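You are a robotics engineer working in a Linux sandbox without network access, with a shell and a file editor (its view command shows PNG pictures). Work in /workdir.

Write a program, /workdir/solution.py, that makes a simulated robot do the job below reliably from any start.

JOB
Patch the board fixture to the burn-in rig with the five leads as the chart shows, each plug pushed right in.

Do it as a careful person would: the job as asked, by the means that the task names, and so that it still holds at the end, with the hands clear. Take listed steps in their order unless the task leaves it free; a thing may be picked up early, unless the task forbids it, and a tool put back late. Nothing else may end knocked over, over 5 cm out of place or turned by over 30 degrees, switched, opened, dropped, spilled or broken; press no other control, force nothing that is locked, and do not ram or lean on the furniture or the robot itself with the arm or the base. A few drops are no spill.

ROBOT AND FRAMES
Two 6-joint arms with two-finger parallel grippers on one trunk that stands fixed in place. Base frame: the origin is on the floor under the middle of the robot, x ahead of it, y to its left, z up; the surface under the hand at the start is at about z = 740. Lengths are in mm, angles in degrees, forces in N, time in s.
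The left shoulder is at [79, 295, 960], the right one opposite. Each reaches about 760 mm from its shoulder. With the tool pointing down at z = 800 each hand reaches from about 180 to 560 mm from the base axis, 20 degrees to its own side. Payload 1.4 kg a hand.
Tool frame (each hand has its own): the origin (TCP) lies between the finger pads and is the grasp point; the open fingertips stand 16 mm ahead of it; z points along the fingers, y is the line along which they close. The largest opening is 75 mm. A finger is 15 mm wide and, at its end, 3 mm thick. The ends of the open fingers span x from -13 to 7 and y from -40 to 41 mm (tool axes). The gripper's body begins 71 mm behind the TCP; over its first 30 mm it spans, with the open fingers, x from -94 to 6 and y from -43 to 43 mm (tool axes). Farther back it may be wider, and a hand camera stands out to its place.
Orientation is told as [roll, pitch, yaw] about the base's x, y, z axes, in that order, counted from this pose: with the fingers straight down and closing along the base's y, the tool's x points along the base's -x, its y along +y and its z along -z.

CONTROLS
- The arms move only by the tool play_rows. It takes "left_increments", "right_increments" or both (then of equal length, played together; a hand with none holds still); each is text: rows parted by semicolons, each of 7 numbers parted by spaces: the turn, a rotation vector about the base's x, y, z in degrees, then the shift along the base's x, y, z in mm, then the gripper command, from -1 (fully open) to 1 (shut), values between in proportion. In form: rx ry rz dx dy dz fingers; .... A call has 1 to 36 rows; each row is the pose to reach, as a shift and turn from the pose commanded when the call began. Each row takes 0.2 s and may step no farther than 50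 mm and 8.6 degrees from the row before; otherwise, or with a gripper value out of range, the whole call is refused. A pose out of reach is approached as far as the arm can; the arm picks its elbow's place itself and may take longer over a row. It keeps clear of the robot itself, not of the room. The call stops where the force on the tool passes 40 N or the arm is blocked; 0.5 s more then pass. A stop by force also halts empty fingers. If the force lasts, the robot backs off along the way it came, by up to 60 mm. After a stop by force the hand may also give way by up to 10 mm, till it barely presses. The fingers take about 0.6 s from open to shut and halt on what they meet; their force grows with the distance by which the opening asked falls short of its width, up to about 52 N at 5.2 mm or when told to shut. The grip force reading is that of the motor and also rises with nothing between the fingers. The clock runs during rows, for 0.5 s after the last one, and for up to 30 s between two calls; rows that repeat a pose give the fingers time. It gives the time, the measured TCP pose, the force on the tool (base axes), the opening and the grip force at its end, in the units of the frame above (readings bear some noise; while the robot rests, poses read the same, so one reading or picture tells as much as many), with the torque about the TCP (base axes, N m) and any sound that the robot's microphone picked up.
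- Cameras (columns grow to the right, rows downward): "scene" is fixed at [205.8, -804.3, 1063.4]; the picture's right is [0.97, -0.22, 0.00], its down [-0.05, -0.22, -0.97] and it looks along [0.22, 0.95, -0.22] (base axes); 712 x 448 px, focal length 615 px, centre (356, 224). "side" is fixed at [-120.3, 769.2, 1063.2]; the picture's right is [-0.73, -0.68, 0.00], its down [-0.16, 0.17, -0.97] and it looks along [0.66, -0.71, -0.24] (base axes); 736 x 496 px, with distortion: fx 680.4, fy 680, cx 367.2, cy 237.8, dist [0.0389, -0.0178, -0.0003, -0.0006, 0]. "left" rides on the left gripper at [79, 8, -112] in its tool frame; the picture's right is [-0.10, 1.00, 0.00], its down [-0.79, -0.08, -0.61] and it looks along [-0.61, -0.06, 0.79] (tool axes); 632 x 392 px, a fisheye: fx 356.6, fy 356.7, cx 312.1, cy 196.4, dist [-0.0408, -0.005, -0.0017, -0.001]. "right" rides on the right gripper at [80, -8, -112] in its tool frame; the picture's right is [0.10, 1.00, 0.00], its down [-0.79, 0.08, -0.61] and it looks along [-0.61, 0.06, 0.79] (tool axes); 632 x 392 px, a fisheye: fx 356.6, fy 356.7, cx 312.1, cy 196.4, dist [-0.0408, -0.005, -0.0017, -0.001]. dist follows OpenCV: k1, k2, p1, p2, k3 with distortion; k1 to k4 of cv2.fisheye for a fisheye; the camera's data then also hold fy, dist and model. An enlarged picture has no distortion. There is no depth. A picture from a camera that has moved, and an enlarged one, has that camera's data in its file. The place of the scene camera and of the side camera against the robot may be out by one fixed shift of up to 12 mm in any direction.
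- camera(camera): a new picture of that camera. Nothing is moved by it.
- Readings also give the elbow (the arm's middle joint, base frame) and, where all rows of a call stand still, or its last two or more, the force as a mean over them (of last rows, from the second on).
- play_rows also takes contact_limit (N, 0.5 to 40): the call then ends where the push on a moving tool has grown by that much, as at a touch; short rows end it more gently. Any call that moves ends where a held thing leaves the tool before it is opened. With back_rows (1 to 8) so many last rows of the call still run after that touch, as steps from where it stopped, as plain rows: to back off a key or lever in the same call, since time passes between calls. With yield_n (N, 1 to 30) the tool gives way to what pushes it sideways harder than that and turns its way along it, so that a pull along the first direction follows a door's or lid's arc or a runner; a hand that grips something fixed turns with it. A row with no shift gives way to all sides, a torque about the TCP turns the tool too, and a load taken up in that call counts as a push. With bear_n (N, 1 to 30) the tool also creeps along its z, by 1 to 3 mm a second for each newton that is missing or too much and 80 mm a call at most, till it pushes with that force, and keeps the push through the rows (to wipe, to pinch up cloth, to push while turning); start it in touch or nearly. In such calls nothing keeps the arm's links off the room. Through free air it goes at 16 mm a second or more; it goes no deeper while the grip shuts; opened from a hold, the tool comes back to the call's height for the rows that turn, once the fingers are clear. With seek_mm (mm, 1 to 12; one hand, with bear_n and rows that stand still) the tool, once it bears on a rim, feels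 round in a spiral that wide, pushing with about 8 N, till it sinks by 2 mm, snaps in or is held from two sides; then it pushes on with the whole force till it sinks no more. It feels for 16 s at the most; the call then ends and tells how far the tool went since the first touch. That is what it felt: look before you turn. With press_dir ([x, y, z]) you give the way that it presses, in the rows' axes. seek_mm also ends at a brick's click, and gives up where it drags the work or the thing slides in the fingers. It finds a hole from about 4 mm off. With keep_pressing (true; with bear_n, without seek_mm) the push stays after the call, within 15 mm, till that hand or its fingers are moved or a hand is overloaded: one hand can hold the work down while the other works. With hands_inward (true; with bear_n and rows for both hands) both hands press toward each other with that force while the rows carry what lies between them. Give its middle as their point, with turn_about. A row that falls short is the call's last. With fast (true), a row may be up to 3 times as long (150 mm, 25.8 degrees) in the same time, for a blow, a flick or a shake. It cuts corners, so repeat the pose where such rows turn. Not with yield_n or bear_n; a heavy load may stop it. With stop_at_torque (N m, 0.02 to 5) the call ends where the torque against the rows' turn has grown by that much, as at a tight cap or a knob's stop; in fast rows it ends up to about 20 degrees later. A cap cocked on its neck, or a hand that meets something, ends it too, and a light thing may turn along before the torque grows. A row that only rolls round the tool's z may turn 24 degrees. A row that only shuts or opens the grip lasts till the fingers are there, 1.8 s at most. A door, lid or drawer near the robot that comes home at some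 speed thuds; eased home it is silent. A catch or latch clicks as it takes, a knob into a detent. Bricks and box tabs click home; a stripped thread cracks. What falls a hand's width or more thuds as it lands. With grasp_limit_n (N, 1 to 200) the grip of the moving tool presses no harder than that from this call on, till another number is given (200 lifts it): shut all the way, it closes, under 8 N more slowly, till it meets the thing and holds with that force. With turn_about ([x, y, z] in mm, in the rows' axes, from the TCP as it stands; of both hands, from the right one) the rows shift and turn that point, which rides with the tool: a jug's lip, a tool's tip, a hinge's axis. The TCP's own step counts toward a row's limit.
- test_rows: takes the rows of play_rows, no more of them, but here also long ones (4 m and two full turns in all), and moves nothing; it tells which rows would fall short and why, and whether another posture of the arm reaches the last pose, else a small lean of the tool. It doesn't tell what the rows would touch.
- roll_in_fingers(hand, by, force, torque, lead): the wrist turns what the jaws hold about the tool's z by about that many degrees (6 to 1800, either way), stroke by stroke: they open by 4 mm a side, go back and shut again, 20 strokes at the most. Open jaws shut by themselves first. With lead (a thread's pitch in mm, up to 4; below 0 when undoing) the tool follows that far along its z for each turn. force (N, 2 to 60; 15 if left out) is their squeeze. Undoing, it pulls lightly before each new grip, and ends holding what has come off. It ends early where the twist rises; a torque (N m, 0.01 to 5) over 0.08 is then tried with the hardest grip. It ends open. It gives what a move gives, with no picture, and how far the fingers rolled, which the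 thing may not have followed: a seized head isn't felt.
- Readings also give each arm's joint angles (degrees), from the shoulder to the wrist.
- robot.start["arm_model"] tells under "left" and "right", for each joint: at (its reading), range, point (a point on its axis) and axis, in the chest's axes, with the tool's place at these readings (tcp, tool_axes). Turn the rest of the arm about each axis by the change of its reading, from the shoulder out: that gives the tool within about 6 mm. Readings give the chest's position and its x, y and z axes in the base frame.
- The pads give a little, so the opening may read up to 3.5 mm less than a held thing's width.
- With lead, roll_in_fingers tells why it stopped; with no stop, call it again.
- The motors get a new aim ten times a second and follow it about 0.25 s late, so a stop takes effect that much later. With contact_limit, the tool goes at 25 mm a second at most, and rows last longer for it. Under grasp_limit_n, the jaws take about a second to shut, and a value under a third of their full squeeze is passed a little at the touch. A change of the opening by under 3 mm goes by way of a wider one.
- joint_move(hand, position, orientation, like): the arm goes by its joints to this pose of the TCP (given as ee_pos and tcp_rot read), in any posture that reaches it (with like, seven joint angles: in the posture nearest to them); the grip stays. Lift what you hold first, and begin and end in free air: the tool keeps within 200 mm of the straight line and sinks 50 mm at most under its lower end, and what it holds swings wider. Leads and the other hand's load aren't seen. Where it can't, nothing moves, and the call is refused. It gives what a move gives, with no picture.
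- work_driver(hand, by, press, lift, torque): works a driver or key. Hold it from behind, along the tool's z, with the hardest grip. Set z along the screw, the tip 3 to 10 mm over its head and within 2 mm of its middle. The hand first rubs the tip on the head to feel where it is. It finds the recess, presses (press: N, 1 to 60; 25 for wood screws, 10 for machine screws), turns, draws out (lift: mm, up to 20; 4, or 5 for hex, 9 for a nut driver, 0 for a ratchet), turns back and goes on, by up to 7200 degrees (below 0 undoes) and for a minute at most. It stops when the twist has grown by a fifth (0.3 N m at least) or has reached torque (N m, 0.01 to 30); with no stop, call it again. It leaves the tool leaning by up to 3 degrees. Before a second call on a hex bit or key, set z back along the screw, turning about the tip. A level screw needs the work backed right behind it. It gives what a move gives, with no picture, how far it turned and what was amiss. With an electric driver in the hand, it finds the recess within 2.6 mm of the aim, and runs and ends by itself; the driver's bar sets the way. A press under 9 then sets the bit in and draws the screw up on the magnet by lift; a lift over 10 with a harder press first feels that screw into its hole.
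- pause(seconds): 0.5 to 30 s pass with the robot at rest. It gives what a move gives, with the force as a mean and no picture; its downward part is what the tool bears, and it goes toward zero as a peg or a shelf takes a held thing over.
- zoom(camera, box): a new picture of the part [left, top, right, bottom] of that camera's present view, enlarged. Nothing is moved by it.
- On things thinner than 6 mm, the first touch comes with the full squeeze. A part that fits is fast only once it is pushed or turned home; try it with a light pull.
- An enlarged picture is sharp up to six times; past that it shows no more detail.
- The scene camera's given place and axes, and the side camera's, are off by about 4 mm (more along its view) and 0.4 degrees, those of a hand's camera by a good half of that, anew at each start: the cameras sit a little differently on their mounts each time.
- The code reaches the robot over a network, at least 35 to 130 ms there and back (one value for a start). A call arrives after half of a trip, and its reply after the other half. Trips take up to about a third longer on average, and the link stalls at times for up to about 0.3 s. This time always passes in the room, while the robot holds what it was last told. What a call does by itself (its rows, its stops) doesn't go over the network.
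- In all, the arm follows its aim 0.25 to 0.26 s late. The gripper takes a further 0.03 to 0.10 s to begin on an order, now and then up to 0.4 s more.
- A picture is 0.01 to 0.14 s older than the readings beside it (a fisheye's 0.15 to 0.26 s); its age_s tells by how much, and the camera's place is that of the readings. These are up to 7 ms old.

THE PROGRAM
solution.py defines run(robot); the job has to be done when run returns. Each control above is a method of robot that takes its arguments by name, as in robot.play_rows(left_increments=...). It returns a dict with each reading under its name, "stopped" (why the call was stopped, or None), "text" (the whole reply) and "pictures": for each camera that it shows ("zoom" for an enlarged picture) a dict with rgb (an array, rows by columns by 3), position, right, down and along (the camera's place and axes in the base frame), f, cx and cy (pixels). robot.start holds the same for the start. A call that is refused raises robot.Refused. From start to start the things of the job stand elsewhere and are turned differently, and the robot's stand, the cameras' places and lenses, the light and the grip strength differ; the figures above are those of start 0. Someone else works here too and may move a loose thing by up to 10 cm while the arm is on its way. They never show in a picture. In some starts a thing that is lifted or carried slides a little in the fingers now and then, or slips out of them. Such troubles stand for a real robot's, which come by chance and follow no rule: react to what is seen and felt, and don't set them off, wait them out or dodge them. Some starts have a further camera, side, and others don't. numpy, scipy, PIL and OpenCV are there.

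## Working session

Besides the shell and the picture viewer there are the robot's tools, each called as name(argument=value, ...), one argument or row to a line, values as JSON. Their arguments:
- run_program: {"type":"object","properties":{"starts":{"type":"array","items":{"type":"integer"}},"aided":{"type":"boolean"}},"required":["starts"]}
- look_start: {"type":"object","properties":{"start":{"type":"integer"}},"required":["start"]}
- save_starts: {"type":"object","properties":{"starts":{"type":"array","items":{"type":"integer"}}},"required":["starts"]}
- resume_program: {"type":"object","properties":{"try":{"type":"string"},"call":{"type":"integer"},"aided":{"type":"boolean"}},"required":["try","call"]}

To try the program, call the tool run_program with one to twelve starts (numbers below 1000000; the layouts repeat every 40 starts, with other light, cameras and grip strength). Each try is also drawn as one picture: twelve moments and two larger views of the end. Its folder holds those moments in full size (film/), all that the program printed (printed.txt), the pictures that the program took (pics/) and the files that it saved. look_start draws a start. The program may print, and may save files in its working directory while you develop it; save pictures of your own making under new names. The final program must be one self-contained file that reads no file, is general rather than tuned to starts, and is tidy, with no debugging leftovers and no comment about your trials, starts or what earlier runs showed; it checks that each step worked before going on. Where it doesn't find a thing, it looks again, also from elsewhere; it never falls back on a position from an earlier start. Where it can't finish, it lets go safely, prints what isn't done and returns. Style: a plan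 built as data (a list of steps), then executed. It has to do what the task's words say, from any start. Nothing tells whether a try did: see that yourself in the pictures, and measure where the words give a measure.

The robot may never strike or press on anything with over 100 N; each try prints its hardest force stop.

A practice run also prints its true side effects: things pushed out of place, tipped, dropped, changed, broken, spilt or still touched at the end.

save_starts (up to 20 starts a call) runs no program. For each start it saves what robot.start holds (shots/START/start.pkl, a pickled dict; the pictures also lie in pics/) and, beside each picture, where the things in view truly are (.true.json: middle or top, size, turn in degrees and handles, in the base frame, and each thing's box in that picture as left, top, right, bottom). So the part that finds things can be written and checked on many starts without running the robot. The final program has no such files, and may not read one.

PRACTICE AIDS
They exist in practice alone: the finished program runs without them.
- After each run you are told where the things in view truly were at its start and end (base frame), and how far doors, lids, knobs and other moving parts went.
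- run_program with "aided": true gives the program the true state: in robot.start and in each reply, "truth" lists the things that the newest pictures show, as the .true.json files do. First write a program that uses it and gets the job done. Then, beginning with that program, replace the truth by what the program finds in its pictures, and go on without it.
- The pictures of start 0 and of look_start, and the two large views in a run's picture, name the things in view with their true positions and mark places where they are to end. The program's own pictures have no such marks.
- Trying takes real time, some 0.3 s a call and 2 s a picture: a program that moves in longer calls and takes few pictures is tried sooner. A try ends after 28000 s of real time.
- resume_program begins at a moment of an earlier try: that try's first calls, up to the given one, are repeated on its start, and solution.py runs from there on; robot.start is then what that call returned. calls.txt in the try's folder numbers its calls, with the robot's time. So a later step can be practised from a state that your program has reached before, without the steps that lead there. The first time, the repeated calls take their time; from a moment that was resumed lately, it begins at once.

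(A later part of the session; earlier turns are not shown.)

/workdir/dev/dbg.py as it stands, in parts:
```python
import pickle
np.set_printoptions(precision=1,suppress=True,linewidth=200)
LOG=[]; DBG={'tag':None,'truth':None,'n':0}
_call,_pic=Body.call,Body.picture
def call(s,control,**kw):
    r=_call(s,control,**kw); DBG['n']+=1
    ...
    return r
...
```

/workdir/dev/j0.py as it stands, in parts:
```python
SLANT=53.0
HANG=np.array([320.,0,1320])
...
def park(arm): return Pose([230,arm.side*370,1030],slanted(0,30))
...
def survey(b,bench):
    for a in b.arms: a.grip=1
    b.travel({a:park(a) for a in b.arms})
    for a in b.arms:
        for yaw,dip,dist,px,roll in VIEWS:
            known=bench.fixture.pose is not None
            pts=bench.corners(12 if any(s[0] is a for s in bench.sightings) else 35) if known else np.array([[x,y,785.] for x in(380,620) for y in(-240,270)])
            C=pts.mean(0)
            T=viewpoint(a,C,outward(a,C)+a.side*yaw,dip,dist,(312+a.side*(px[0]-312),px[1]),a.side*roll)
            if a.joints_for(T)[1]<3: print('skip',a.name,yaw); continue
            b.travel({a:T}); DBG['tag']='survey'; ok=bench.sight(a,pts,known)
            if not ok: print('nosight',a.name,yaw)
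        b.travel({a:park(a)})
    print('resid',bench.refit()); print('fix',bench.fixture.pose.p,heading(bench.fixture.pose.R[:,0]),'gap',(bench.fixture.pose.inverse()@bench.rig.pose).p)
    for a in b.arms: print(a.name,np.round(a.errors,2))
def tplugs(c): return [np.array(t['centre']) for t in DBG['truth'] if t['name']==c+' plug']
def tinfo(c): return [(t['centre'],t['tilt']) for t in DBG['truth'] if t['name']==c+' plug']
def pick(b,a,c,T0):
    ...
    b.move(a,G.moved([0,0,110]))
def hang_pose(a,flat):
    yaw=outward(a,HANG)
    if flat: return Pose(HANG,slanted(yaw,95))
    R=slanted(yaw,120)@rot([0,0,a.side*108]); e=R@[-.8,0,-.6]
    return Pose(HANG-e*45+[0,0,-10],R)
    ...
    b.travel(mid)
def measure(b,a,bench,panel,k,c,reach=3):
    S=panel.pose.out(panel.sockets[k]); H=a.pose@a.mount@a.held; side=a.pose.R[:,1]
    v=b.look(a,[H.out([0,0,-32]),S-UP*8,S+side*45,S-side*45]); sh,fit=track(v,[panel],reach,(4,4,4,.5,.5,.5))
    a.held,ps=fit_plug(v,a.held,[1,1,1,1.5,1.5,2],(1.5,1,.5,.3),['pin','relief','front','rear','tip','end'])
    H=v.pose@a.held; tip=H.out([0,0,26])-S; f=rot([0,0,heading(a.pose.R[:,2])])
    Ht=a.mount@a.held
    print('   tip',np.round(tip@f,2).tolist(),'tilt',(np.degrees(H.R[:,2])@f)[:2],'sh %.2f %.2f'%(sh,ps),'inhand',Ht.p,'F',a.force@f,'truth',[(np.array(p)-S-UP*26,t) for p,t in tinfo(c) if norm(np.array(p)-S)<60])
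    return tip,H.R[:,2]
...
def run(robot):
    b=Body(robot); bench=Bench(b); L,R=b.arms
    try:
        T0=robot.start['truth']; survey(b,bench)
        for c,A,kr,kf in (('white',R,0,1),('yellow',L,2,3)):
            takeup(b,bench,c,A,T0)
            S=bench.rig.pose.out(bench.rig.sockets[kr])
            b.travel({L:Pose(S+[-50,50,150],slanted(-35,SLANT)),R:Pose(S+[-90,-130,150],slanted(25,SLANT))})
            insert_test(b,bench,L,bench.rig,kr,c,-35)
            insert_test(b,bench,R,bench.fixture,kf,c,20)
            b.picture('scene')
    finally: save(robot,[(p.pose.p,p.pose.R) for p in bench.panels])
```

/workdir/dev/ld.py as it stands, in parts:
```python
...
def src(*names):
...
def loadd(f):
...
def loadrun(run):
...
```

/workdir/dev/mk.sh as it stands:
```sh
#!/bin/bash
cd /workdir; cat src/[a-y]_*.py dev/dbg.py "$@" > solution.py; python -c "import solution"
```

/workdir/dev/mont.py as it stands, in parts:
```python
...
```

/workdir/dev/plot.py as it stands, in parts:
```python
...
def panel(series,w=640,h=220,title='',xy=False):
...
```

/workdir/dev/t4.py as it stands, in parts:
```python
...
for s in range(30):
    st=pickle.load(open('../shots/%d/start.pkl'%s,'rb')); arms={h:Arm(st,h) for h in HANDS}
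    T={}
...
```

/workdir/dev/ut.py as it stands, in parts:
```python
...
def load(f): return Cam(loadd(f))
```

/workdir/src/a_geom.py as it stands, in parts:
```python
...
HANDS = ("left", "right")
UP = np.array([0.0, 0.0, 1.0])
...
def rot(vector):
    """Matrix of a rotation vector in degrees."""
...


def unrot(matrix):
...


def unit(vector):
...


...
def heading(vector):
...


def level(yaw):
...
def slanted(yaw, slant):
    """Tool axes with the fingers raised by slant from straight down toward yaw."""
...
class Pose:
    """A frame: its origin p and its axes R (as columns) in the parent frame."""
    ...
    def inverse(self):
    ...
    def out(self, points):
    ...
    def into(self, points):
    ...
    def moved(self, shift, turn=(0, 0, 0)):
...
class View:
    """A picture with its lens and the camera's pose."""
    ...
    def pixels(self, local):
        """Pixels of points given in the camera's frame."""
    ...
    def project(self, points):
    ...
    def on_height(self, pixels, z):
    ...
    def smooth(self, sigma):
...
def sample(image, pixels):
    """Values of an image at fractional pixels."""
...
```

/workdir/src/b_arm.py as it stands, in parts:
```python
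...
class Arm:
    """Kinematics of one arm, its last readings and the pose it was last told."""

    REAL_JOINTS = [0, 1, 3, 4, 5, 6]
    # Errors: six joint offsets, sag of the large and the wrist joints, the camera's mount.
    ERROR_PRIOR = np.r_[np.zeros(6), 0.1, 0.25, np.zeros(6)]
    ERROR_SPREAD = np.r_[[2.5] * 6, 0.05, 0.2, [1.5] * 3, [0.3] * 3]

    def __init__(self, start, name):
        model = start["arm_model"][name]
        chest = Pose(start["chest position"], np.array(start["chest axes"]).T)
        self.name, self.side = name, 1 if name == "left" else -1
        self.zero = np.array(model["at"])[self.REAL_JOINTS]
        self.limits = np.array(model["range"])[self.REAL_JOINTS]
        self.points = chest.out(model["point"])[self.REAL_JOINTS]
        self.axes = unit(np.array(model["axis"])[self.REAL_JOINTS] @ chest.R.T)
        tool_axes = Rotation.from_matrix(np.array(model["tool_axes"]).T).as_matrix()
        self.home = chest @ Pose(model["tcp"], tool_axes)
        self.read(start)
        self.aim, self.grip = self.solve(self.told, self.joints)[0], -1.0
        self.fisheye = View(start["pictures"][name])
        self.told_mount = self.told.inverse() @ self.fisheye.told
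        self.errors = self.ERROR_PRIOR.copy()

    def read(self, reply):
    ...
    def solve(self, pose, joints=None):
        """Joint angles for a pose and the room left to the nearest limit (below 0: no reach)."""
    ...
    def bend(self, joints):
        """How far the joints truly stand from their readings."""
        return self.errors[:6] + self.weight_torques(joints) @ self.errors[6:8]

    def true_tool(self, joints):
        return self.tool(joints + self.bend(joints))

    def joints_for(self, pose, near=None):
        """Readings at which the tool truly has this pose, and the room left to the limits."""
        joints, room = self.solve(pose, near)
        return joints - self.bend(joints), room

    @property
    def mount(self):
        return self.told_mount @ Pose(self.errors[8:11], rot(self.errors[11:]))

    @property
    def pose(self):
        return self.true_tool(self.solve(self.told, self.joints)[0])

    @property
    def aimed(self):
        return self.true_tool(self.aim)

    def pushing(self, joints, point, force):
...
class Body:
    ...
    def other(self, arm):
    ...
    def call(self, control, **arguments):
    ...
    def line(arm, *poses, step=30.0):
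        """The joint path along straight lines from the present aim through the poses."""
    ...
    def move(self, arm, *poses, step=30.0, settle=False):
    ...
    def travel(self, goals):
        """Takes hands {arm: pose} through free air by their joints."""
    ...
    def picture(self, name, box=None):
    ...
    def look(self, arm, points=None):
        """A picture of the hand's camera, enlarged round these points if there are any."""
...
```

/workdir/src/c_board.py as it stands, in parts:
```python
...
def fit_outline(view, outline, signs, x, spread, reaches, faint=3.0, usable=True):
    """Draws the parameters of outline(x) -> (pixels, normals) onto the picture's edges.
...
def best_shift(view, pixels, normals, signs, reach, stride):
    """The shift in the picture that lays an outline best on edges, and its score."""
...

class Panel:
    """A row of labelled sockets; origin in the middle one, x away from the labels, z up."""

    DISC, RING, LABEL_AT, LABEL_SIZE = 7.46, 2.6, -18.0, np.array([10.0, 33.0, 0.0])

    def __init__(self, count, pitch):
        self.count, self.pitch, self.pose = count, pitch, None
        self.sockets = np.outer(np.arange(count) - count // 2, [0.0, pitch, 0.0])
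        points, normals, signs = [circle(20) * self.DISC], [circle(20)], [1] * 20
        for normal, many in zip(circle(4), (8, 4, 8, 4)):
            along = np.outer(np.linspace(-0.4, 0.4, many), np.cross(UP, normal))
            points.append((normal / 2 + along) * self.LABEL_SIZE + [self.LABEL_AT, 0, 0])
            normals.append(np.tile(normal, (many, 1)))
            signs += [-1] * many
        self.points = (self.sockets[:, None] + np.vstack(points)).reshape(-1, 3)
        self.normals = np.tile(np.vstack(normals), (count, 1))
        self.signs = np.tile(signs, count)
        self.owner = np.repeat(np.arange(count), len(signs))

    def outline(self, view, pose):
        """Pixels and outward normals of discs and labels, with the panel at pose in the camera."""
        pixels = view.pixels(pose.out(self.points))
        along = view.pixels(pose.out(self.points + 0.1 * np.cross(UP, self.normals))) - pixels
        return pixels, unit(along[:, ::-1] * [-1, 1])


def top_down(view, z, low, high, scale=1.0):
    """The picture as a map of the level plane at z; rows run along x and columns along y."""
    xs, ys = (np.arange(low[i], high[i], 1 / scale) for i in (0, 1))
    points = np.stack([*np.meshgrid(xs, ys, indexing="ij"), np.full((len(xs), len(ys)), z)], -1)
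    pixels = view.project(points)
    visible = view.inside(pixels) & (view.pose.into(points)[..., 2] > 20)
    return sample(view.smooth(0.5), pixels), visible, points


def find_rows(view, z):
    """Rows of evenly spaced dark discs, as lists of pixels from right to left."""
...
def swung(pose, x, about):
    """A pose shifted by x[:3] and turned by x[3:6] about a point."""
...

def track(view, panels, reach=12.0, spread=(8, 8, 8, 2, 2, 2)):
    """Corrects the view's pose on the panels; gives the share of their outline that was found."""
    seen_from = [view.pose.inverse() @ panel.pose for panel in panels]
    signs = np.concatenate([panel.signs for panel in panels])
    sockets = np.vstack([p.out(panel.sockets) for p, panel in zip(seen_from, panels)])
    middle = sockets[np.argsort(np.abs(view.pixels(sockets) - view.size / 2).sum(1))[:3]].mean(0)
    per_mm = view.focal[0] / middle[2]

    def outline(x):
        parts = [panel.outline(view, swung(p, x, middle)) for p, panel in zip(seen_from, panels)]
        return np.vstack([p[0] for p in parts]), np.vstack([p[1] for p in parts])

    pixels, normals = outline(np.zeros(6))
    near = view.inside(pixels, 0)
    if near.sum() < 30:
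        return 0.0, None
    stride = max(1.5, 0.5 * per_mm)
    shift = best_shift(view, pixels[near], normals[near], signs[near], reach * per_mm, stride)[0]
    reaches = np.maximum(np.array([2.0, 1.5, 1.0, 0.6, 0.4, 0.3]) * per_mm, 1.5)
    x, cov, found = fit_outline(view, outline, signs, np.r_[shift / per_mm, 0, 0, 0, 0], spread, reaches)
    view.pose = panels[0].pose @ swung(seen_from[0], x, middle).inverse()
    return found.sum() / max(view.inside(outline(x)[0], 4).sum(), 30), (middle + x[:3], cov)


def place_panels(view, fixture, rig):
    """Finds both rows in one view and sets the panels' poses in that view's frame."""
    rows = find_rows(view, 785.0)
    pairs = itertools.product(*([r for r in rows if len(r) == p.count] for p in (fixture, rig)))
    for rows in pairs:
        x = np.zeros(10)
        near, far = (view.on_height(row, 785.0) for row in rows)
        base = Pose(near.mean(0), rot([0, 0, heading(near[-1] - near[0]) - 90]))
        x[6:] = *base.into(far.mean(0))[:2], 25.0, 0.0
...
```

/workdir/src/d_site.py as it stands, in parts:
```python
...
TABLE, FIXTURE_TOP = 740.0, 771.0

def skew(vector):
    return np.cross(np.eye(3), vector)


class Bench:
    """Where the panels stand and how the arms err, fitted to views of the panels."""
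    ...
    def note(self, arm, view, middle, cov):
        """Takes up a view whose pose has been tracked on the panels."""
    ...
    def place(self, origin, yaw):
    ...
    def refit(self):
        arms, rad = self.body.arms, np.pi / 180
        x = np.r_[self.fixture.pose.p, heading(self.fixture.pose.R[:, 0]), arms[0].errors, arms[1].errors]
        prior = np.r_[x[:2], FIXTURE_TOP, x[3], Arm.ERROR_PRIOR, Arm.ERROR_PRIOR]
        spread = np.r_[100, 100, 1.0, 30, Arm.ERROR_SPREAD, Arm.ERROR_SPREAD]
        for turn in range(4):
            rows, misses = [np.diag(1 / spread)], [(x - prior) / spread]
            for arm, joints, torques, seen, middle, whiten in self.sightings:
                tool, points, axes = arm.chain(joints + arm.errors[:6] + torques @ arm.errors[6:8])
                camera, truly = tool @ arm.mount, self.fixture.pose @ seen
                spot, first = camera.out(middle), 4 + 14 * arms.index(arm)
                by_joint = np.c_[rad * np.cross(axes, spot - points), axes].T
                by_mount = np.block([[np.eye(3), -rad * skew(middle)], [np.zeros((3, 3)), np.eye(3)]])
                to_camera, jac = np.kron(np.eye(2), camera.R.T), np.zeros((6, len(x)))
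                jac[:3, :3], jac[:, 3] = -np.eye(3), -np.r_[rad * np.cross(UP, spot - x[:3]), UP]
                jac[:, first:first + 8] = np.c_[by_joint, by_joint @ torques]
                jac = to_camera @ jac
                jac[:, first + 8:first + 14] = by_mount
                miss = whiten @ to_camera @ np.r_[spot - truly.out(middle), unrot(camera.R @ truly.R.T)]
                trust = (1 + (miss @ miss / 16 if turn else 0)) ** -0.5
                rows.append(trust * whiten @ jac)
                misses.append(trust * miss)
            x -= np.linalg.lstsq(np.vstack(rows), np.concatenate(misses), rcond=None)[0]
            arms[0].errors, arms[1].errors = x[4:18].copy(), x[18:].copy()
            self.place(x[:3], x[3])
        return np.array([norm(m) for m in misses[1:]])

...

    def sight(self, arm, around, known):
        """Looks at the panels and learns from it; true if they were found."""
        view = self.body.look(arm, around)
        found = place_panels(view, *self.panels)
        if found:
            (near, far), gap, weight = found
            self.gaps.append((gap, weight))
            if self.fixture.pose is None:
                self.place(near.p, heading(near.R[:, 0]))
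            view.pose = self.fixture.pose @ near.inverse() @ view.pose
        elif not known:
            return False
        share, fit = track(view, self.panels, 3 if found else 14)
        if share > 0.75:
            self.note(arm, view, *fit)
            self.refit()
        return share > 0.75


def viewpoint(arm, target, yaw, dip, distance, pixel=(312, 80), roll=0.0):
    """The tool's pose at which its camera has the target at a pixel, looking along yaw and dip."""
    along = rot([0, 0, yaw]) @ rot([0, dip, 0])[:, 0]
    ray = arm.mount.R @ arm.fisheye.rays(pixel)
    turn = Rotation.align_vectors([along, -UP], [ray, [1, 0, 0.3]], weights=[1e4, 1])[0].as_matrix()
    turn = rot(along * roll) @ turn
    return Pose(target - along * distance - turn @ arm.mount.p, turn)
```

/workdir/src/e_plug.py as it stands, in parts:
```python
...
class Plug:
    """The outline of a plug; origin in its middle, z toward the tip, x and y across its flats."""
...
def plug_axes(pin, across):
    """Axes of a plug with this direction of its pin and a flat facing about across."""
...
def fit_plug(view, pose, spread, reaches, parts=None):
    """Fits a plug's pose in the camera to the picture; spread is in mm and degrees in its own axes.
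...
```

View /workdir/dev/m1.png

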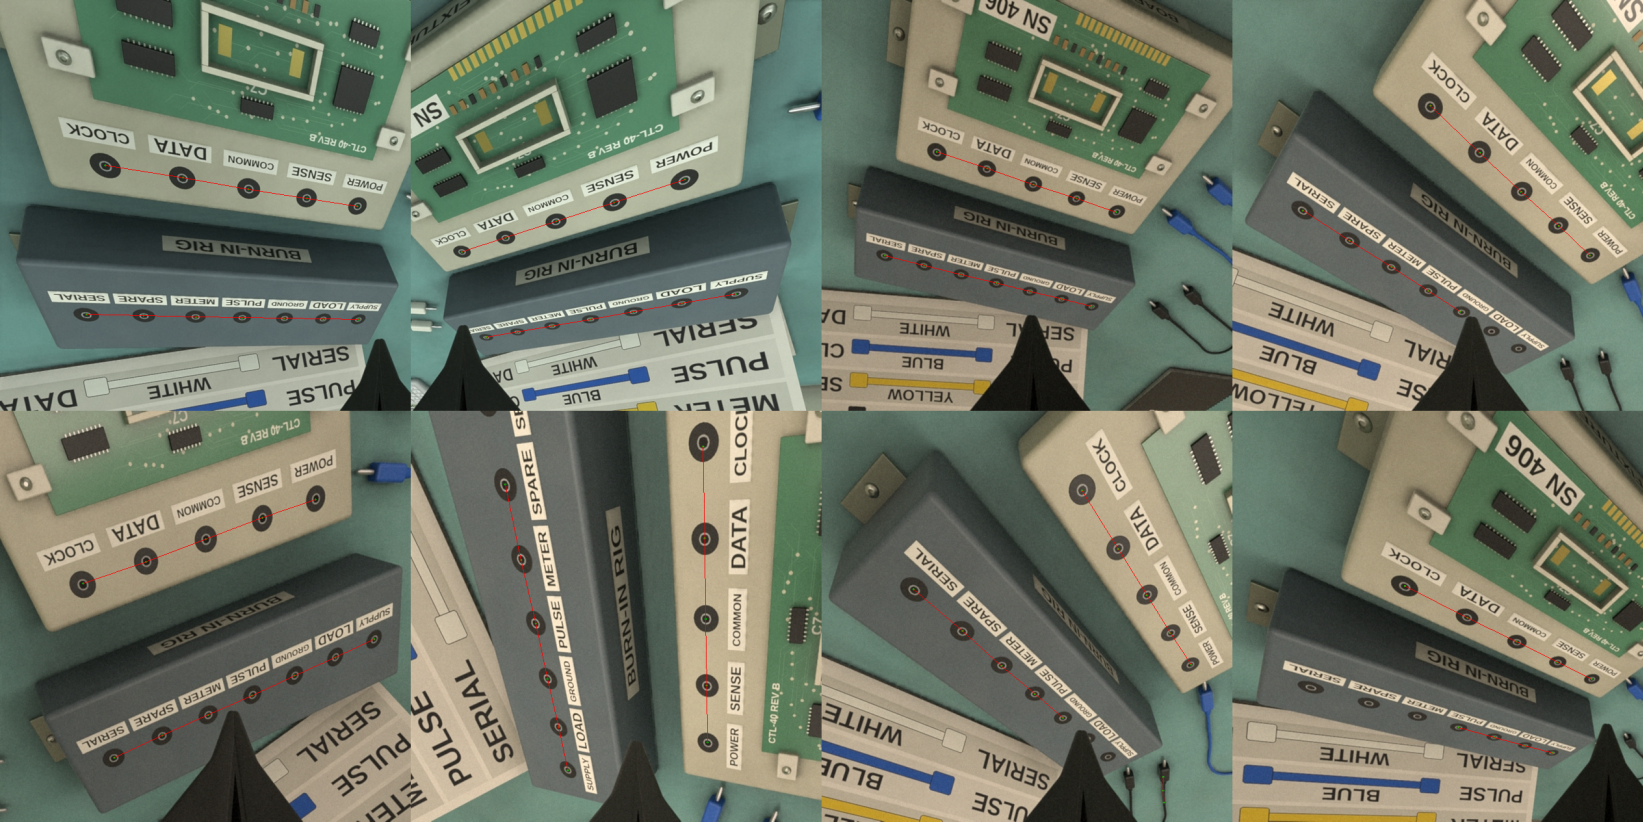

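```bash
cat > /workdir/dev/t10.py <<'EOF'
from ld import *
exec(src('a','b','c','d','e'))
F,G=Panel(5,40),Panel(7,36); F.pose=Pose([404,67.5,771],rot([0,0,1.8])); G.pose=F.pose@Pose([101.6,0,25.4],np.eye(3))
names='gx gy gz gyaw  Fdisc Flat Flu Flv Flz  Gdisc Glat Glu Glv Glz Gpitch'.split()
def shape(panel,y,pitch=0):
    P=panel.points.copy(); N=panel.normals; d=panel.signs==1; l=~d
    P[d]+=N[d]*y[0]; P[l]+=[y[1],0,y[4]]; P[l]+=N[l]*[y[2]/2,y[3]/2,0]; P[:,1]+=pitch*(panel.owner-panel.count//2)
    q=Panel.__new__(Panel); q.points,q.normals=P,N; return q
for run in ('011_start40','011_start80','013_start0'):
  st,log,pics=loadrun(run); res=[]
  for p in pics:
    if p['tag'] not in('cal','survey'): continue
    v=View(loadd(p['file'])); r=place_panels(v,F,G)
    if not r: continue
    v.pose=F.pose@r[0][0].inverse()@v.pose; s=track(v,[F,G],3); T=v.pose.inverse()@F.pose
    def outline(x):
        A=swung(T,x,s[1][0]); B=A@Pose(x[6:9]+[101.6,0,25.4],rot([0,0,x[9]]))
        a=shape(F,x[10:15]).outline(v,A); b=shape(G,x[15:20],x[20]).outline(v,B); return np.vstack([a[0],b[0]]),np.vstack([a[1],b[1]])
    x,cov,found=fit_outline(v,outline,np.r_[F.signs,G.signs],np.zeros(21),[5]*6+[3]*15,(2,1.5,1.5))
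    el=np.degrees(np.arcsin(unit(v.pose.p-[453,68,783])[2]))
    res.append((x[6:],np.linalg.inv(cov[6:,6:])-np.eye(15)/9*.999,el,np.linalg.inv(cov[6:,6:])@x[6:]))
  for nm,sel in (('low',lambda e:e<38),('high',lambda e:e>=38),('all',lambda e:1)):
    R=[r for r in res if sel(r[2])]
    if not R: continue
    I=sum(r[1] for r in R); x=np.linalg.solve(I,sum(r[3] for r in R)); print(run,nm,len(R),' '.join('%s %.2f'%t for t in zip(names,x)))
  print('sd',np.sqrt(np.diag(np.linalg.inv(I))),'pose sd',np.sqrt(np.diag(s[1][1])))
EOF
cd /workdir/dev; python t10.py
```

```text
011_start40 low 21 gx 0.74 gy -0.06 gz -2.90 gyaw 0.02 Fdisc -0.33 Flat 0.01 Flu 0.09 Flv 0.14 Flz 0.64 Gdisc -0.29 Glat -0.07 Glu 0.72 Glv 0.26 Glz 0.60 Gpitch -0.01
011_start40 high 15 gx 0.66 gy -0.01 gz -1.86 gyaw 0.01 Fdisc -0.27 Flat -0.01 Flu 0.16 Flv 0.12 Flz 0.43 Gdisc -0.27 Glat -0.07 Glu 0.90 Glv 0.27 Glz 0.40 Gpitch 0.01
011_start40 all 36 gx 0.77 gy -0.02 gz -2.63 gyaw 0.02 Fdisc -0.30 Flat -0.01 Flu 0.11 Flv 0.13 Flz 0.59 Gdisc -0.28 Glat -0.07 Glu 0.78 Glv 0.26 Glz 0.54 Gpitch 0.00
sd [0.11 0.04 0.24 0.02 0.01 0.03 0.03 0.04 0.05 0.02 0.05 0.05 0.04 0.05 0.01] pose sd [0.13 0.21 0.44 0.1  0.1  0.07]
011_start80 low 12 gx 0.70 gy 0.06 gz -1.85 gyaw 0.00 Fdisc -0.14 Flat -0.02 Flu 0.11 Flv 0.04 Flz 0.45 Gdisc -0.15 Glat -0.07 Glu 0.84 Glv 0.21 Glz 0.38 Gpitch 0.01
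011_start80 high 16 gx 0.36 gy 0.02 gz -0.81 gyaw 0.00 Fdisc -0.11 Flat -0.03 Flu 0.06 Flv 0.02 Flz 0.26 Gdisc -0.14 Glat -0.05 Glu 0.54 Glv 0.21 Glz 0.20 Gpitch 0.01
011_start80 all 28 gx 0.64 gy 0.03 gz -1.72 gyaw 0.00 Fdisc -0.13 Flat -0.03 Flu 0.05 Flv 0.03 Flz 0.43 Gdisc -0.16 Glat -0.06 Glu 0.57 Glv 0.21 Glz 0.36 Gpitch 0.01
sd [0.13 0.04 0.29 0.02 0.01 0.04 0.03 0.04 0.07 0.02 0.06 0.05 0.04 0.07 0.02] pose sd [0.06 0.11 0.21 0.12 0.09 0.06]
013_start0 low 1 gx -0.14 gy -0.16 gz -0.42 gyaw 0.01 Fdisc -0.18 Flat 0.01 Flu 0.05 Flv 0.02 Flz 0.29 Gdisc -0.21 Glat -0.02 Glu 0.70 Glv 0.17 Glz 0.17 Gpitch -0.05
013_start0 high 5 gx 0.21 gy 0.02 gz -0.44 gyaw -0.01 Fdisc -0.11 Flat 0.02 Flu 0.07 Flv 0.06 Flz 0.15 Gdisc -0.13 Glat -0.06 Glu 0.42 Glv 0.23 Glz 0.20 Gpitch 0.00
013_start0 all 6 gx 0.23 gy 0.02 gz -0.57 gyaw -0.01 Fdisc -0.12 Flat 0.01 Flu 0.06 Flv 0.05 Flz 0.21 Gdisc -0.14 Glat -0.04 Glu 0.44 Glv 0.23 Glz 0.19 Gpitch 0.00
sd [0.2  0.06 0.54 0.03 0.02 0.06 0.05 0.06 0.13 0.03 0.09 0.07 0.06 0.13 0.02] pose sd [0.1  0.1  0.2  0.06 0.06 0.04]
```

```bash
cd /workdir/dev; sed -e 's/^F,G=Panel/View.smooth=lambda s,sg: cv2.GaussianBlur((255*(s.rgb\/255.)**GAM).astype(np.float32),(0,0),sg)\nGAM=float(sys.argv[1])\nF,G=Panel/' -e 's/x,cov,found=fit_outline(v,outline,np.r_\[F.signs,G.signs\],np.zeros(21),\[5\]\*6+\[3\]\*15,(2,1.5,1.5))/x,cov,found=fit_outline(v,outline,np.r_[F.signs,G.signs],np.zeros(21),[5]*6+[3]*15,(2,1.5,1.5),faint=1,usable=np.r_[F.signs,G.signs]>=int(sys.argv[2]))/' t10.py > t11.py; python t11.py 2.2 -1 | grep -v ^sd; echo; python t11.py 1 1 | cut -c1-75 | grep -v low | grep -v high
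```

```text
011_start40 low 27 gx 0.83 gy -0.02 gz -3.00 gyaw 0.02 Fdisc -0.15 Flat -0.00 Flu 0.03 Flv 0.09 Flz 0.67 Gdisc -0.15 Glat -0.06 Glu 0.58 Glv 0.10 Glz 0.60 Gpitch -0.00
011_start40 high 14 gx 0.70 gy 0.01 gz -2.01 gyaw 0.01 Fdisc -0.10 Flat -0.01 Flu 0.09 Flv 0.06 Flz 0.47 Gdisc -0.14 Glat -0.06 Glu 0.69 Glv 0.10 Glz 0.41 Gpitch 0.02
011_start40 all 41 gx 0.83 gy -0.01 gz -2.79 gyaw 0.01 Fdisc -0.13 Flat -0.01 Flu 0.05 Flv 0.08 Flz 0.63 Gdisc -0.15 Glat -0.06 Glu 0.61 Glv 0.10 Glz 0.56 Gpitch 0.01
011_start80 low 9 gx 0.68 gy 0.07 gz -1.71 gyaw 0.01 Fdisc -0.11 Flat 0.01 Flu 0.06 Flv 0.01 Flz 0.41 Gdisc -0.12 Glat -0.05 Glu 0.90 Glv 0.17 Glz 0.35 Gpitch 0.02
011_start80 high 16 gx 0.36 gy 0.01 gz -0.86 gyaw 0.00 Fdisc -0.07 Flat -0.02 Flu 0.03 Flv 0.00 Flz 0.27 Gdisc -0.10 Glat -0.04 Glu 0.46 Glv 0.13 Glz 0.21 Gpitch 0.00
011_start80 all 25 gx 0.57 gy 0.02 gz -1.59 gyaw 0.00 Fdisc -0.09 Flat -0.02 Flu 0.01 Flv 0.01 Flz 0.41 Gdisc -0.12 Glat -0.05 Glu 0.51 Glv 0.14 Glz 0.34 Gpitch 0.01
013_start0 high 5 gx 0.24 gy 0.01 gz -0.61 gyaw -0.00 Fdisc -0.01 Flat -0.01 Flu 0.02 Flv 0.03 Flz 0.21 Gdisc -0.06 Glat -0.08 Glu 0.24 Glv 0.09 Glz 0.25 Gpitch 0.00
013_start0 all 5 gx 0.24 gy 0.01 gz -0.61 gyaw -0.00 Fdisc -0.01 Flat -0.01 Flu 0.02 Flv 0.03 Flz 0.21 Gdisc -0.06 Glat -0.08 Glu 0.24 Glv 0.09 Glz 0.25 Gpitch 0.00

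011_start40 all 36 gx 0.30 gy 0.00 gz -1.11 gyaw 0.02 Fdisc -0.27 Flat 0.00
sd [ 0.16  0.08  0.29  0.03  0.01 15.81 15.81 15.81 15.81  0.02 15.81 15.81
011_start80 all 28 gx 0.48 gy 0.04 gz -1.15 gyaw -0.00 Fdisc -0.12 Flat 0.0
sd [ 0.19  0.08  0.34  0.03  0.02 17.93 17.93 17.93 17.93  0.02 17.93 17.93
013_start0 all 6 gx 0.03 gy 0.01 gz -0.01 gyaw -0.01 Fdisc -0.11 Flat 0.00 
sd [ 0.27  0.1   0.63  0.05  0.02 38.73 38.73 38.73 38.73  0.03 38.73 38.73
```

```bash
cat > /workdir/dev/t12.py <<'EOF'
from ld import *
exec(src('a','b','c'))
ims=[]
for h in HANDS:
    S=[]
    for s in range(30):
        st=pickle.load(open('../shots/%d/start.pkl'%s,'rb')); a=Arm(st,h); v=a.fisheye; v.pose=a.told_mount
        if s<3: print(a.told_mount.p,unrot(a.told_mount.R),v.focal,v.centre,a.width)
        row=[]
        for sg in (1,-1):
            X,Z=np.meshgrid(np.arange(-60,20,.2),np.arange(25,-45,-.2)); P=np.stack([X,X*0+sg*37.5,Z],-1); row.append(sample(v.smooth(.3),v.project(P)))
        Y,Z=np.meshgrid(np.arange(-70,70,.2),np.arange(25,-45,-.2)); row.append(sample(v.smooth(.3),v.project(np.stack([Y*0+6,Y,Z],-1))))
        S.append(np.hstack(row))
    im=np.clip(np.median(S,0)[...,::-1]*1.8,0,255).astype(np.uint8).copy()
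    for z in range(20,-45,-10): y=int((25-z)*5); cv2.line(im,(0,y),(1500,y),(0,120,120)); cv2.putText(im,str(z),(2,y-2),0,.4,(0,255,255))
    for x0,r in ((0,range(-60,20,10)),(400,range(-60,20,10)),(800,range(-70,70,10))):
        for x in r: c=x0+(x-r[0])*5; cv2.line(im,(c,0),(c,350),(0,120,120)); cv2.putText(im,str(x),(c+2,10),0,.4,(0,0,255))
    ims.append(im)
cv2.imwrite('m1.png',np.vstack(ims))
EOF
cd /workdir/dev; python t12.py
```

```text
[  79.24    7.92 -111.96] [-28.48 -31.27  91.81] [356.6 356.7] [312.1 196.4] 74.9
[  79.61    8.04 -111.86] [-28.46 -31.42  91.76] [356.6 356.7] [312.1 196.4] 74.9
[  79.32    7.51 -111.95] [-28.49 -31.4   91.74] [356.6 356.7] [312.1 196.4] 75.0
[  79.85   -7.63 -111.46] [-30.68 -27.71  81.1 ] [356.6 356.7] [312.1 196.4] 74.9
[  79.39   -7.7  -111.63] [-30.61 -27.71  81.05] [356.6 356.7] [312.1 196.4] 74.9
[  79.47   -8.   -111.7 ] [-30.53 -27.7   81.09] [356.6 356.7] [312.1 196.4] 75.0
```

View /workdir/dev/m1.png

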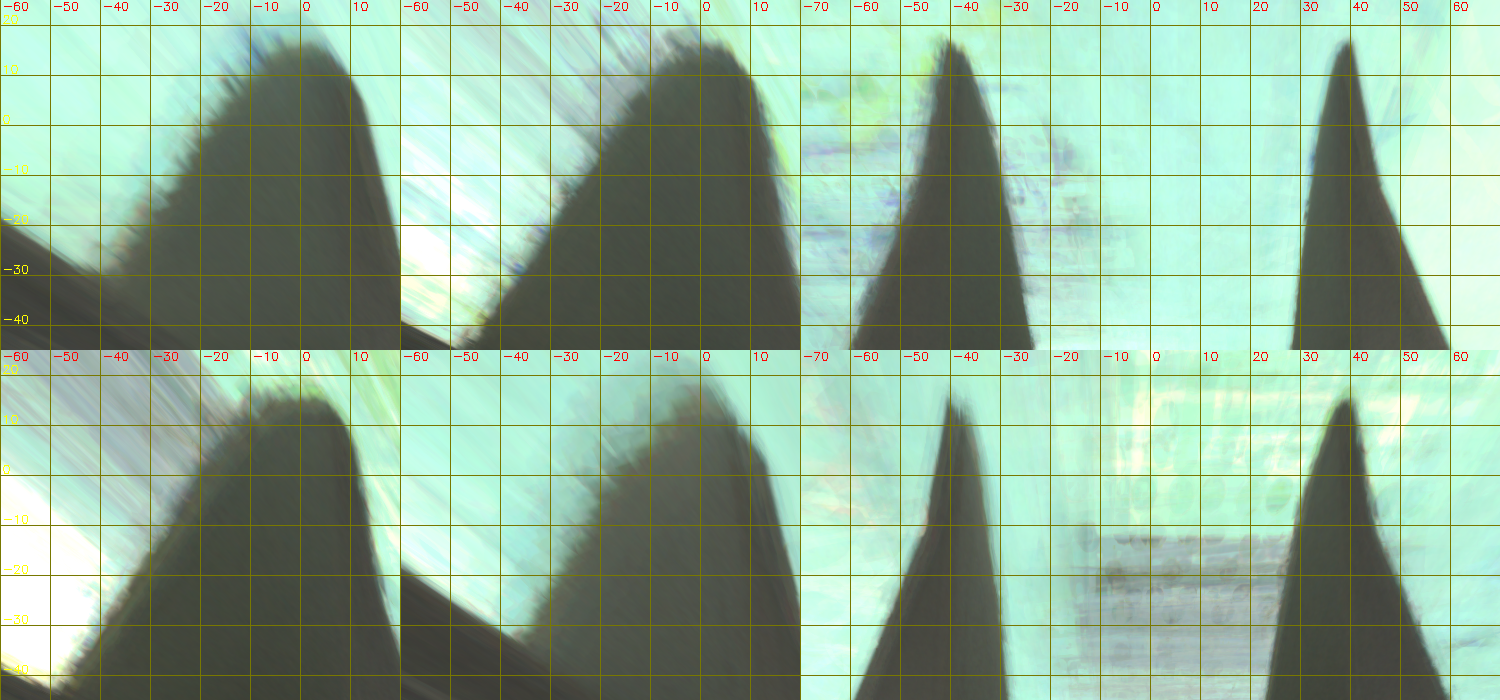

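```bash
cat > /workdir/dev/t13.py <<'EOF'
from ld import *
exec(src('a','b','c'))
def fingers(w,y):
    P=[];N=[]
    for s in (1,-1):
        for z in np.linspace(6,-24,10): P.append([-19+y[0]+(0.72+y[1]/20)*z,s*w/2,z]); N.append([-1,0,.7])
        for z in np.linspace(12,-8,10): P.append([6,s*(w/2+5.5+y[2]-(0.18+y[3]/20)*z),z]); N.append([0,s,.18])
        for z in np.linspace(-16,-36,6): P.append([6,s*(w/2+3+y[4]-(0.44+y[5]/20)*z),z]); N.append([0,s,.44])
        for t in (1.0,1.5,2.0): P.append([5,s*(w/2+t),16+y[6]]); N.append([0,0,1])
    return np.array(P),np.array(N)
def outl(v,M,P,N):
    px=v.pixels(M.into(P)); T=np.cross(N,[0,1,0])*(N[:,1:2]==0)*(N[:,:1]!=0)+np.cross(N,[1,0,0])*(N[:,:1]==0)
    t=v.pixels(M.into(P+.1*T))-px; n=unit(t[:,::-1]*[1,-1]); return px,n*np.sign(((v.pixels(M.into(P+.1*N))-px)*n).sum(1))[:,None]
y=np.zeros(7); D=[]
for h in HANDS:
    for s in range(30):
        st=pickle.load(open('../shots/%d/start.pkl'%s,'rb')); a=Arm(st,h); D.append((a.fisheye,a.told_mount,a.width))
for it in range(3):
    X=[]
    for v,M,w in D:
        f=lambda x:outl(v,M@Pose(x[:3],np.eye(3)),*fingers(w,y+x[3:]))
        px,n=f(np.zeros(10)); sh,_=best_shift(v,px,n,np.ones(len(px)),14,1)
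        x,cov,found=fit_outline(v,f,np.ones(len(px)),np.r_[-sh*150/357,0,np.zeros(7)],[2,2,4]+[.3]*7,(4,3,2,1.5)); X.append(np.r_[x,found.mean()])
    X=np.array(X); y+=np.median(X[:,3:10],0); print('mean',X[:30].mean(0)[:3],X[30:].mean(0)[:3],'sd',X.std(0),'min found',np.sort(X[:,-1])[:5],'y',y)
print(X[:12,:3].T)
EOF
cd /workdir/dev; python t13.py
```

```text
mean [ 0.44 -0.45  1.38] [ 0.04 -0.68  1.03] sd [1.37 1.29 2.46 0.02 0.01 0.03 0.02 0.03 0.05 0.   0.04] min found [0.72 0.72 0.74 0.76 0.76] y [-0.01 -0.01  0.1  -0.02 -0.08 -0.14  0.  ]
mean [ 0.45 -0.35  1.24] [ 0.02 -0.57  0.84] sd [1.37 1.28 2.48 0.02 0.01 0.03 0.03 0.03 0.05 0.01 0.04] min found [0.72 0.76 0.76 0.78 0.78] y [-0.   -0.03  0.1  -0.03 -0.1  -0.21  0.  ]
mean [ 0.45 -0.28  1.17] [ 0.03 -0.47  0.72] sd [1.37 1.28 2.47 0.02 0.01 0.04 0.03 0.03 0.05 0.01 0.04] min found [0.72 0.76 0.76 0.76 0.76] y [ 0.01 -0.05  0.08 -0.03 -0.11 -0.26  0.  ]
[[-1.04  1.73  3.18 -0.37  1.5   1.19 -0.76 -0.31  1.03 -1.04 -0.82 -1.83]
 [-0.26  1.7   1.36  0.01 -1.1  -0.36 -0.68  0.43 -0.33 -2.68 -0.26  0.37]
 [-0.76  3.05  3.99  1.91  1.18  0.56  2.91  3.8   4.39 -1.85  0.9  -0.78]]
```

```bash
cd /workdir; python - <<'EOF'
s=open('src/b_arm.py').read()
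s=s.replace('''    # Errors: six joint offsets, sag of the large and the wrist joints, the camera's mount.
    ERROR_PRIOR = np.r_[np.zeros(6), 0.1, 0.25, np.zeros(6)]
    ERROR_SPREAD = np.r_[[2.5] * 6, 0.05, 0.2, [1.5] * 3, [0.3] * 3]
''','''    # Errors in degrees: six joint offsets, and sag per N m of the large and the wrist joints.
    ERROR_PRIOR = np.r_[np.zeros(6), 0.1, 0.3]
    ERROR_SPREAD = np.r_[[2.5] * 6, 0.04, 0.15]
''')
s=s.replace("self.told_mount = self.told.inverse()","self.mount = self.told_mount = self.told.inverse()")
s=s.replace('''    @property
    def mount(self):
        return self.told_mount @ Pose(self.errors[8:11], rot(self.errors[11:]))

''','')
s=s.replace("self.errors[6:8]","self.errors[6:]")
open('src/b_arm.py','w').write(s)

s=open('src/c_board.py').read()
a=s.index('def place_panels')
s=s[:a]+'''def place_panels(view, panels, poses, rows=()):
    """Fits both panels' poses to a view, first to these rows of discs if any are given.

    Gives the fixture's pose, the rig's place and turn against it, their weights and the share found.
    """
    gap = poses[0].inverse() @ poses[1]
    start = np.r_[np.zeros(6), gap.p[:2], PANEL_STEP, heading(gap.R[:, 0])]
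    spread = np.array([30, 30, 30, 6, 6, 6, 30, 30, 0.3, 5])

    def placed(x):
        fixture = swung(poses[0], x, poses[0].p)
        return fixture, fixture @ Pose(x[6:9], rot([0, 0, x[9]]))

    def misses(x):
        pixels = [view.project(p.out(panel.sockets)) - row for p, panel, row in zip(placed(x), panels, rows)]
        return np.r_[np.vstack(pixels).ravel(), (x - start) / spread]

    def outline(x):
        return outlines(view, panels, [view.pose.inverse() @ p for p in placed(x)])

    x, cov, found = fit_outline(view, outline, np.concatenate([p.signs for p in panels]),
                                least_squares(misses, start).x if rows else start, spread, (3, 2, 1.5, 1.5))
    return placed(x)[0], x[6:], 1 / np.diag(cov)[6:], found.mean()


'''
s=s.replace('''    def outline(x):
        parts = [panel.outline(view, swung(p, x, middle)) for p, panel in zip(seen_from, panels)]
        return np.vstack([p[0] for p in parts]), np.vstack([p[1] for p in parts])
''','''    def outline(x):
        return outlines(view, panels, [swung(p, x, middle) for p in seen_from])
''')
s=s.replace('''def top_down(''','''def outlines(view, panels, poses):
    return [np.vstack(part) for part in zip(*(p.outline(view, pose) for p, pose in zip(panels, poses)))]


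def top_down(''')
s=s.replace('''class Panel:''','''PANEL_STEP = 25.0   # the rig's face above the fixture's


class Panel:''')
s=s.replace("7.46, 2.6, -18.0, np.array([10.0, 33.0, 0.0])","7.4, 2.6, -18.0, np.array([10.15, 33.1, 0.0])")
open('src/c_board.py','w').write(s)

s=open('src/d_site.py').read()
s=s.replace("4 + 14 * arms.index(arm)","4 + 8 * arms.index(arm)").replace("arm.errors[6:8]","arm.errors[6:]")
s=s.replace('''                by_mount = np.block([[np.eye(3), -rad * skew(middle)], [np.zeros((3, 3)), np.eye(3)]])
''','').replace('''                jac = to_camera @ jac
                jac[:, first + 8:first + 14] = by_mount
''','').replace("trust * whiten @ jac","trust * whiten @ to_camera @ jac").replace("x[4:18].copy(), x[18:].copy()","x[4:12].copy(), x[12:].copy()")
s=s.replace('''def skew(vector):
    return np.cross(np.eye(3), vector)


''','')
a=s.index('    def sight('); b=s.index('def viewpoint')
s=s[:a]+'''    def discover(self, view):
        """Finds the panels in a view that shows all their sockets."""
        rows = find_rows(view, FIXTURE_TOP + PANEL_STEP / 2)
        for pair in itertools.product(*([r for r in rows if len(r) == p.count] for p in self.panels)):
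            ends = [view.on_height(row, FIXTURE_TOP + PANEL_STEP / 2) for row in pair]
            poses = [Pose(e.mean(0), rot([0, 0, heading(e[-1] - e[0]) - 90])) for e in ends]
            fixture, gap, weight, share = place_panels(view, self.panels, poses, pair)
            if share > 0.7 and 50 < gap[0] < 250:
                self.gaps.append((gap, weight))
                self.place(fixture.p, heading(fixture.R[:, 0]))
                return

    def sight(self, arm, view):
        """Learns from a view of the panels; true if they were found in it."""
        if self.fixture.pose is None:
            self.discover(view)
        if self.fixture.pose is None:
            return False
        expected, sockets = view.pose, self.fixture.pose.out(self.fixture.sockets)
        starts = [expected]
        for row in find_rows(view, FIXTURE_TOP):
            if len(row) == self.fixture.count:
                def misses(x):
                    pixels = view.pixels(swung(expected, x, sockets[2]).into(sockets))
                    return np.r_[(pixels - row).ravel(), x / [15, 15, 15, 2, 2, 2]]
                starts.insert(-1, swung(expected, least_squares(misses, np.zeros(6)).x, sockets[2]))
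        for view.pose, reach in itertools.product(starts, (2, 14)):
            track(view, self.panels, reach, first=5.0)
            share, fit = track(view, self.panels, 2)
            if share > 0.78:
                self.gaps.append(place_panels(view, self.panels, [p.pose for p in self.panels])[1:3])
                self.note(arm, view, *fit)
                self.refit()
                return True
        return False


def set_mount(arm, view):
    """Corrects the camera's place on the hand by the outline of the open fingers."""
    half, lines = arm.width / 2 + 0.2, []
    for s in (1, -1):
        lines += [([-14.7, s * half, 6], [-36.2, s * half, -24], [-1, 0, 0], 10),
                  ([6, s * (half + 3.4), 12], [6, s * (half + 7), -8], [0, s, 0], 10),
                  ([6, s * (half + 9.7), -16], [6, s * (half + 18.3), -36], [0, s, 0], 6),
                  ([5, s * (half + 1), 16], [5, s * (half + 2), 16], [0, 0, 1], 3)]
    points = np.vstack([np.linspace(a, b, n) for a, b, _, n in lines])
    along = np.vstack([[unit(np.subtract(b, a))] * n for a, b, _, n in lines])
    outward = np.vstack([[out] * n for _, _, out, n in lines])

    def outline(x):
        pixels, ahead, outside = (view.pixels(arm.told_mount.into(points + d) - x)
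                                  for d in (0, along, outward))
        normals = unit((ahead - pixels)[:, ::-1] * [1, -1])
        return pixels, normals * np.sign(((outside - pixels) * normals).sum(1))[:, None]

    signs, per_mm = np.ones(len(points)), view.focal[0] / 150
    shift = best_shift(view, *outline(np.zeros(3)), signs, 6 * per_mm, 0.4 * per_mm)[0]
    x, _, found = fit_outline(view, outline, signs, np.r_[-shift / per_mm, 0], [2, 2, 4],
                              np.array([1.6, 1.2, 0.8, 0.6]) * per_mm)
    if found.mean() > 0.5:
        arm.mount = arm.told_mount @ Pose(x, np.eye(3))
    return found.mean() > 0.5


'''+s[b:]
open('src/d_site.py','w').write(s)
s=open('src/c_board.py').read()
s=s.replace("def track(view, panels, reach=12.0, spread=(8, 8, 8, 2, 2, 2)):","def track(view, panels, reach, spread=(8, 8, 8, 2, 2, 2), first=2.0):").replace("np.array([2.0, 1.5, 1.0, 0.6, 0.4, 0.3])","np.geomspace(first, 0.3, 6)")
open('src/c_board.py','w').write(s)

s=open('dev/j0.py').read()
s=s.replace('''    for a in b.arms: a.grip=1
    b.travel({a:park(a) for a in b.arms})
''','''    b.travel({a:park(a) for a in b.arms})
    for a in b.arms: print(set_mount(a,b.look(a)),a.mount.p-a.told_mount.p); a.grip=1
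''').replace("ok=bench.sight(a,pts,known)","ok=bench.sight(a,b.look(a,pts))").replace("12 if any(s[0] is a for s in bench.sightings) else 35","10 if sum(s[0] is a for s in bench.sightings)>1 else 30")
a=s.index('def hang_pose'); b=s.index('def measure')
s=s[:a]+'''def toward_other(a): return level(outward(a,HANG)-a.side*90)
def hang_pose(a,flat,z=1255):
    yaw=outward(a,HANG)
    if flat: return Pose(HANG,slanted(yaw,95))
    R=slanted(yaw,60)@rot([0,0,a.side*90]); e=unit(R@[-.8,0,-.6]*[1,1,0])
    return Pose([*(HANG-e*55)[:2],z],R)
GRIP=np.array([5.5,0,9.0])
def seen(v,P,across):
    g=v.pose.inverse()@Pose(P,plug_axes(-UP,across)); px,n=Plug.outline(v,g); pm=v.focal[0]/g.p[2]
    sh,sc=best_shift(v,px,n,np.zeros(len(px)),14*pm,.4*pm); g=g.moved(np.r_[sh/pm,0])
    g,share=fit_plug(v,g,[12,3,3,5,2,20],(3,2,1.5,1,.7,.5,.3)); return g,share
def catch(b,a,c):
    yaw=outward(a,HANG); R=slanted(yaw,SLANT); u=level(yaw); P=HANG-[0,0,360]
    b.call('pause',seconds=2)
    DBG['tag']=('dangle',c); b.look(a); print('pred',P,tinfo(c)); P=min(tplugs(c),key=lambda p:p[2]); first=1
    for back in (70,25,0):
        b.move(a,Pose(P-R@GRIP-u*back,R),settle=True,step=15); v=b.look(a,P+[[0,0,-45],[0,0,45]]); T=min(tplugs(c),key=lambda p:p[2])
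        g,share=seen(v,P,R[:,1]); H=v.pose@g; P=H.p; print('seen',P,H.R[:,2]*57,'%.2f'%share,'truth',T,'in tool',a.pose.into(P))
    b.fingers(a,0); print('width',a.width)
    DBG['tag']=('held',c); v=b.look(a,P+[[0,0,-36],[0,0,36]]); H=a.mount@g; H.p[1]=0; phi=np.degrees(np.arcsin(min(1,(a.width+1.05)/16.97)))-45
    g=a.mount.inverse()@Pose(H.p,plug_axes(H.R[:,2]*[1,0,1],np.array([0,1.,0]))@rot([0,0,max(phi,0)]))
    held,sh=fit_plug(v,g,[3,3,3,4,3,2],(3,2,1.5,1,.5,.3),['pin','relief','front','rear','tip','end']); H=a.mount@held
    print('held',H.p,H.R[:,2]*100,sh,'truth',a.pose.into(min(tplugs(c),key=lambda p:p[2]))); a.held=held
def ready(a,back=110):
    yaw=outward(a,HANG); return Pose(HANG-[0,0,360]-level(yaw)*back,slanted(yaw,SLANT))
def takeup(b,bench,c,A,T0):
    B=b.other(A); pick(b,A,c,T0); B.grip=-1
    b.travel({A:Pose([300,A.side*200,1150],slanted(outward(A,HANG),70))}); b.travel({A:hang_pose(A,True),B:ready(B)})
    catch(b,B,c); ya=outward(A,HANG)
    b.travel({A:Pose(HANG-level(ya)*100+[0,0,-130],slanted(ya,80)),B:hang_pose(B,False,1080)})
    b.travel({A:Pose(HANG-level(ya)*100+[0,0,-190],slanted(ya,65)),B:hang_pose(B,False)}); DBG['tag']='swap'; b.look(A); b.fingers(A,75); b.move(A,A.aimed.moved(-level(ya)*60)); b.look(A); b.move(A,ready(A,130))
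    catch(b,A,c)
    b.travel({a:Pose(HANG-level(outward(a,HANG))*110+[60,0,-320],slanted(outward(a,HANG),SLANT)) for a in b.arms}); b.picture('scene')
'''+s[b:]
s=s.replace("(('white',R,0,1),('yellow',L,2,3))","(('white',R,0,1),)")
open('dev/j0.py','w').write(s)
EOF
dev/mk.sh dev/j0.py
```

```text
(no output)
```

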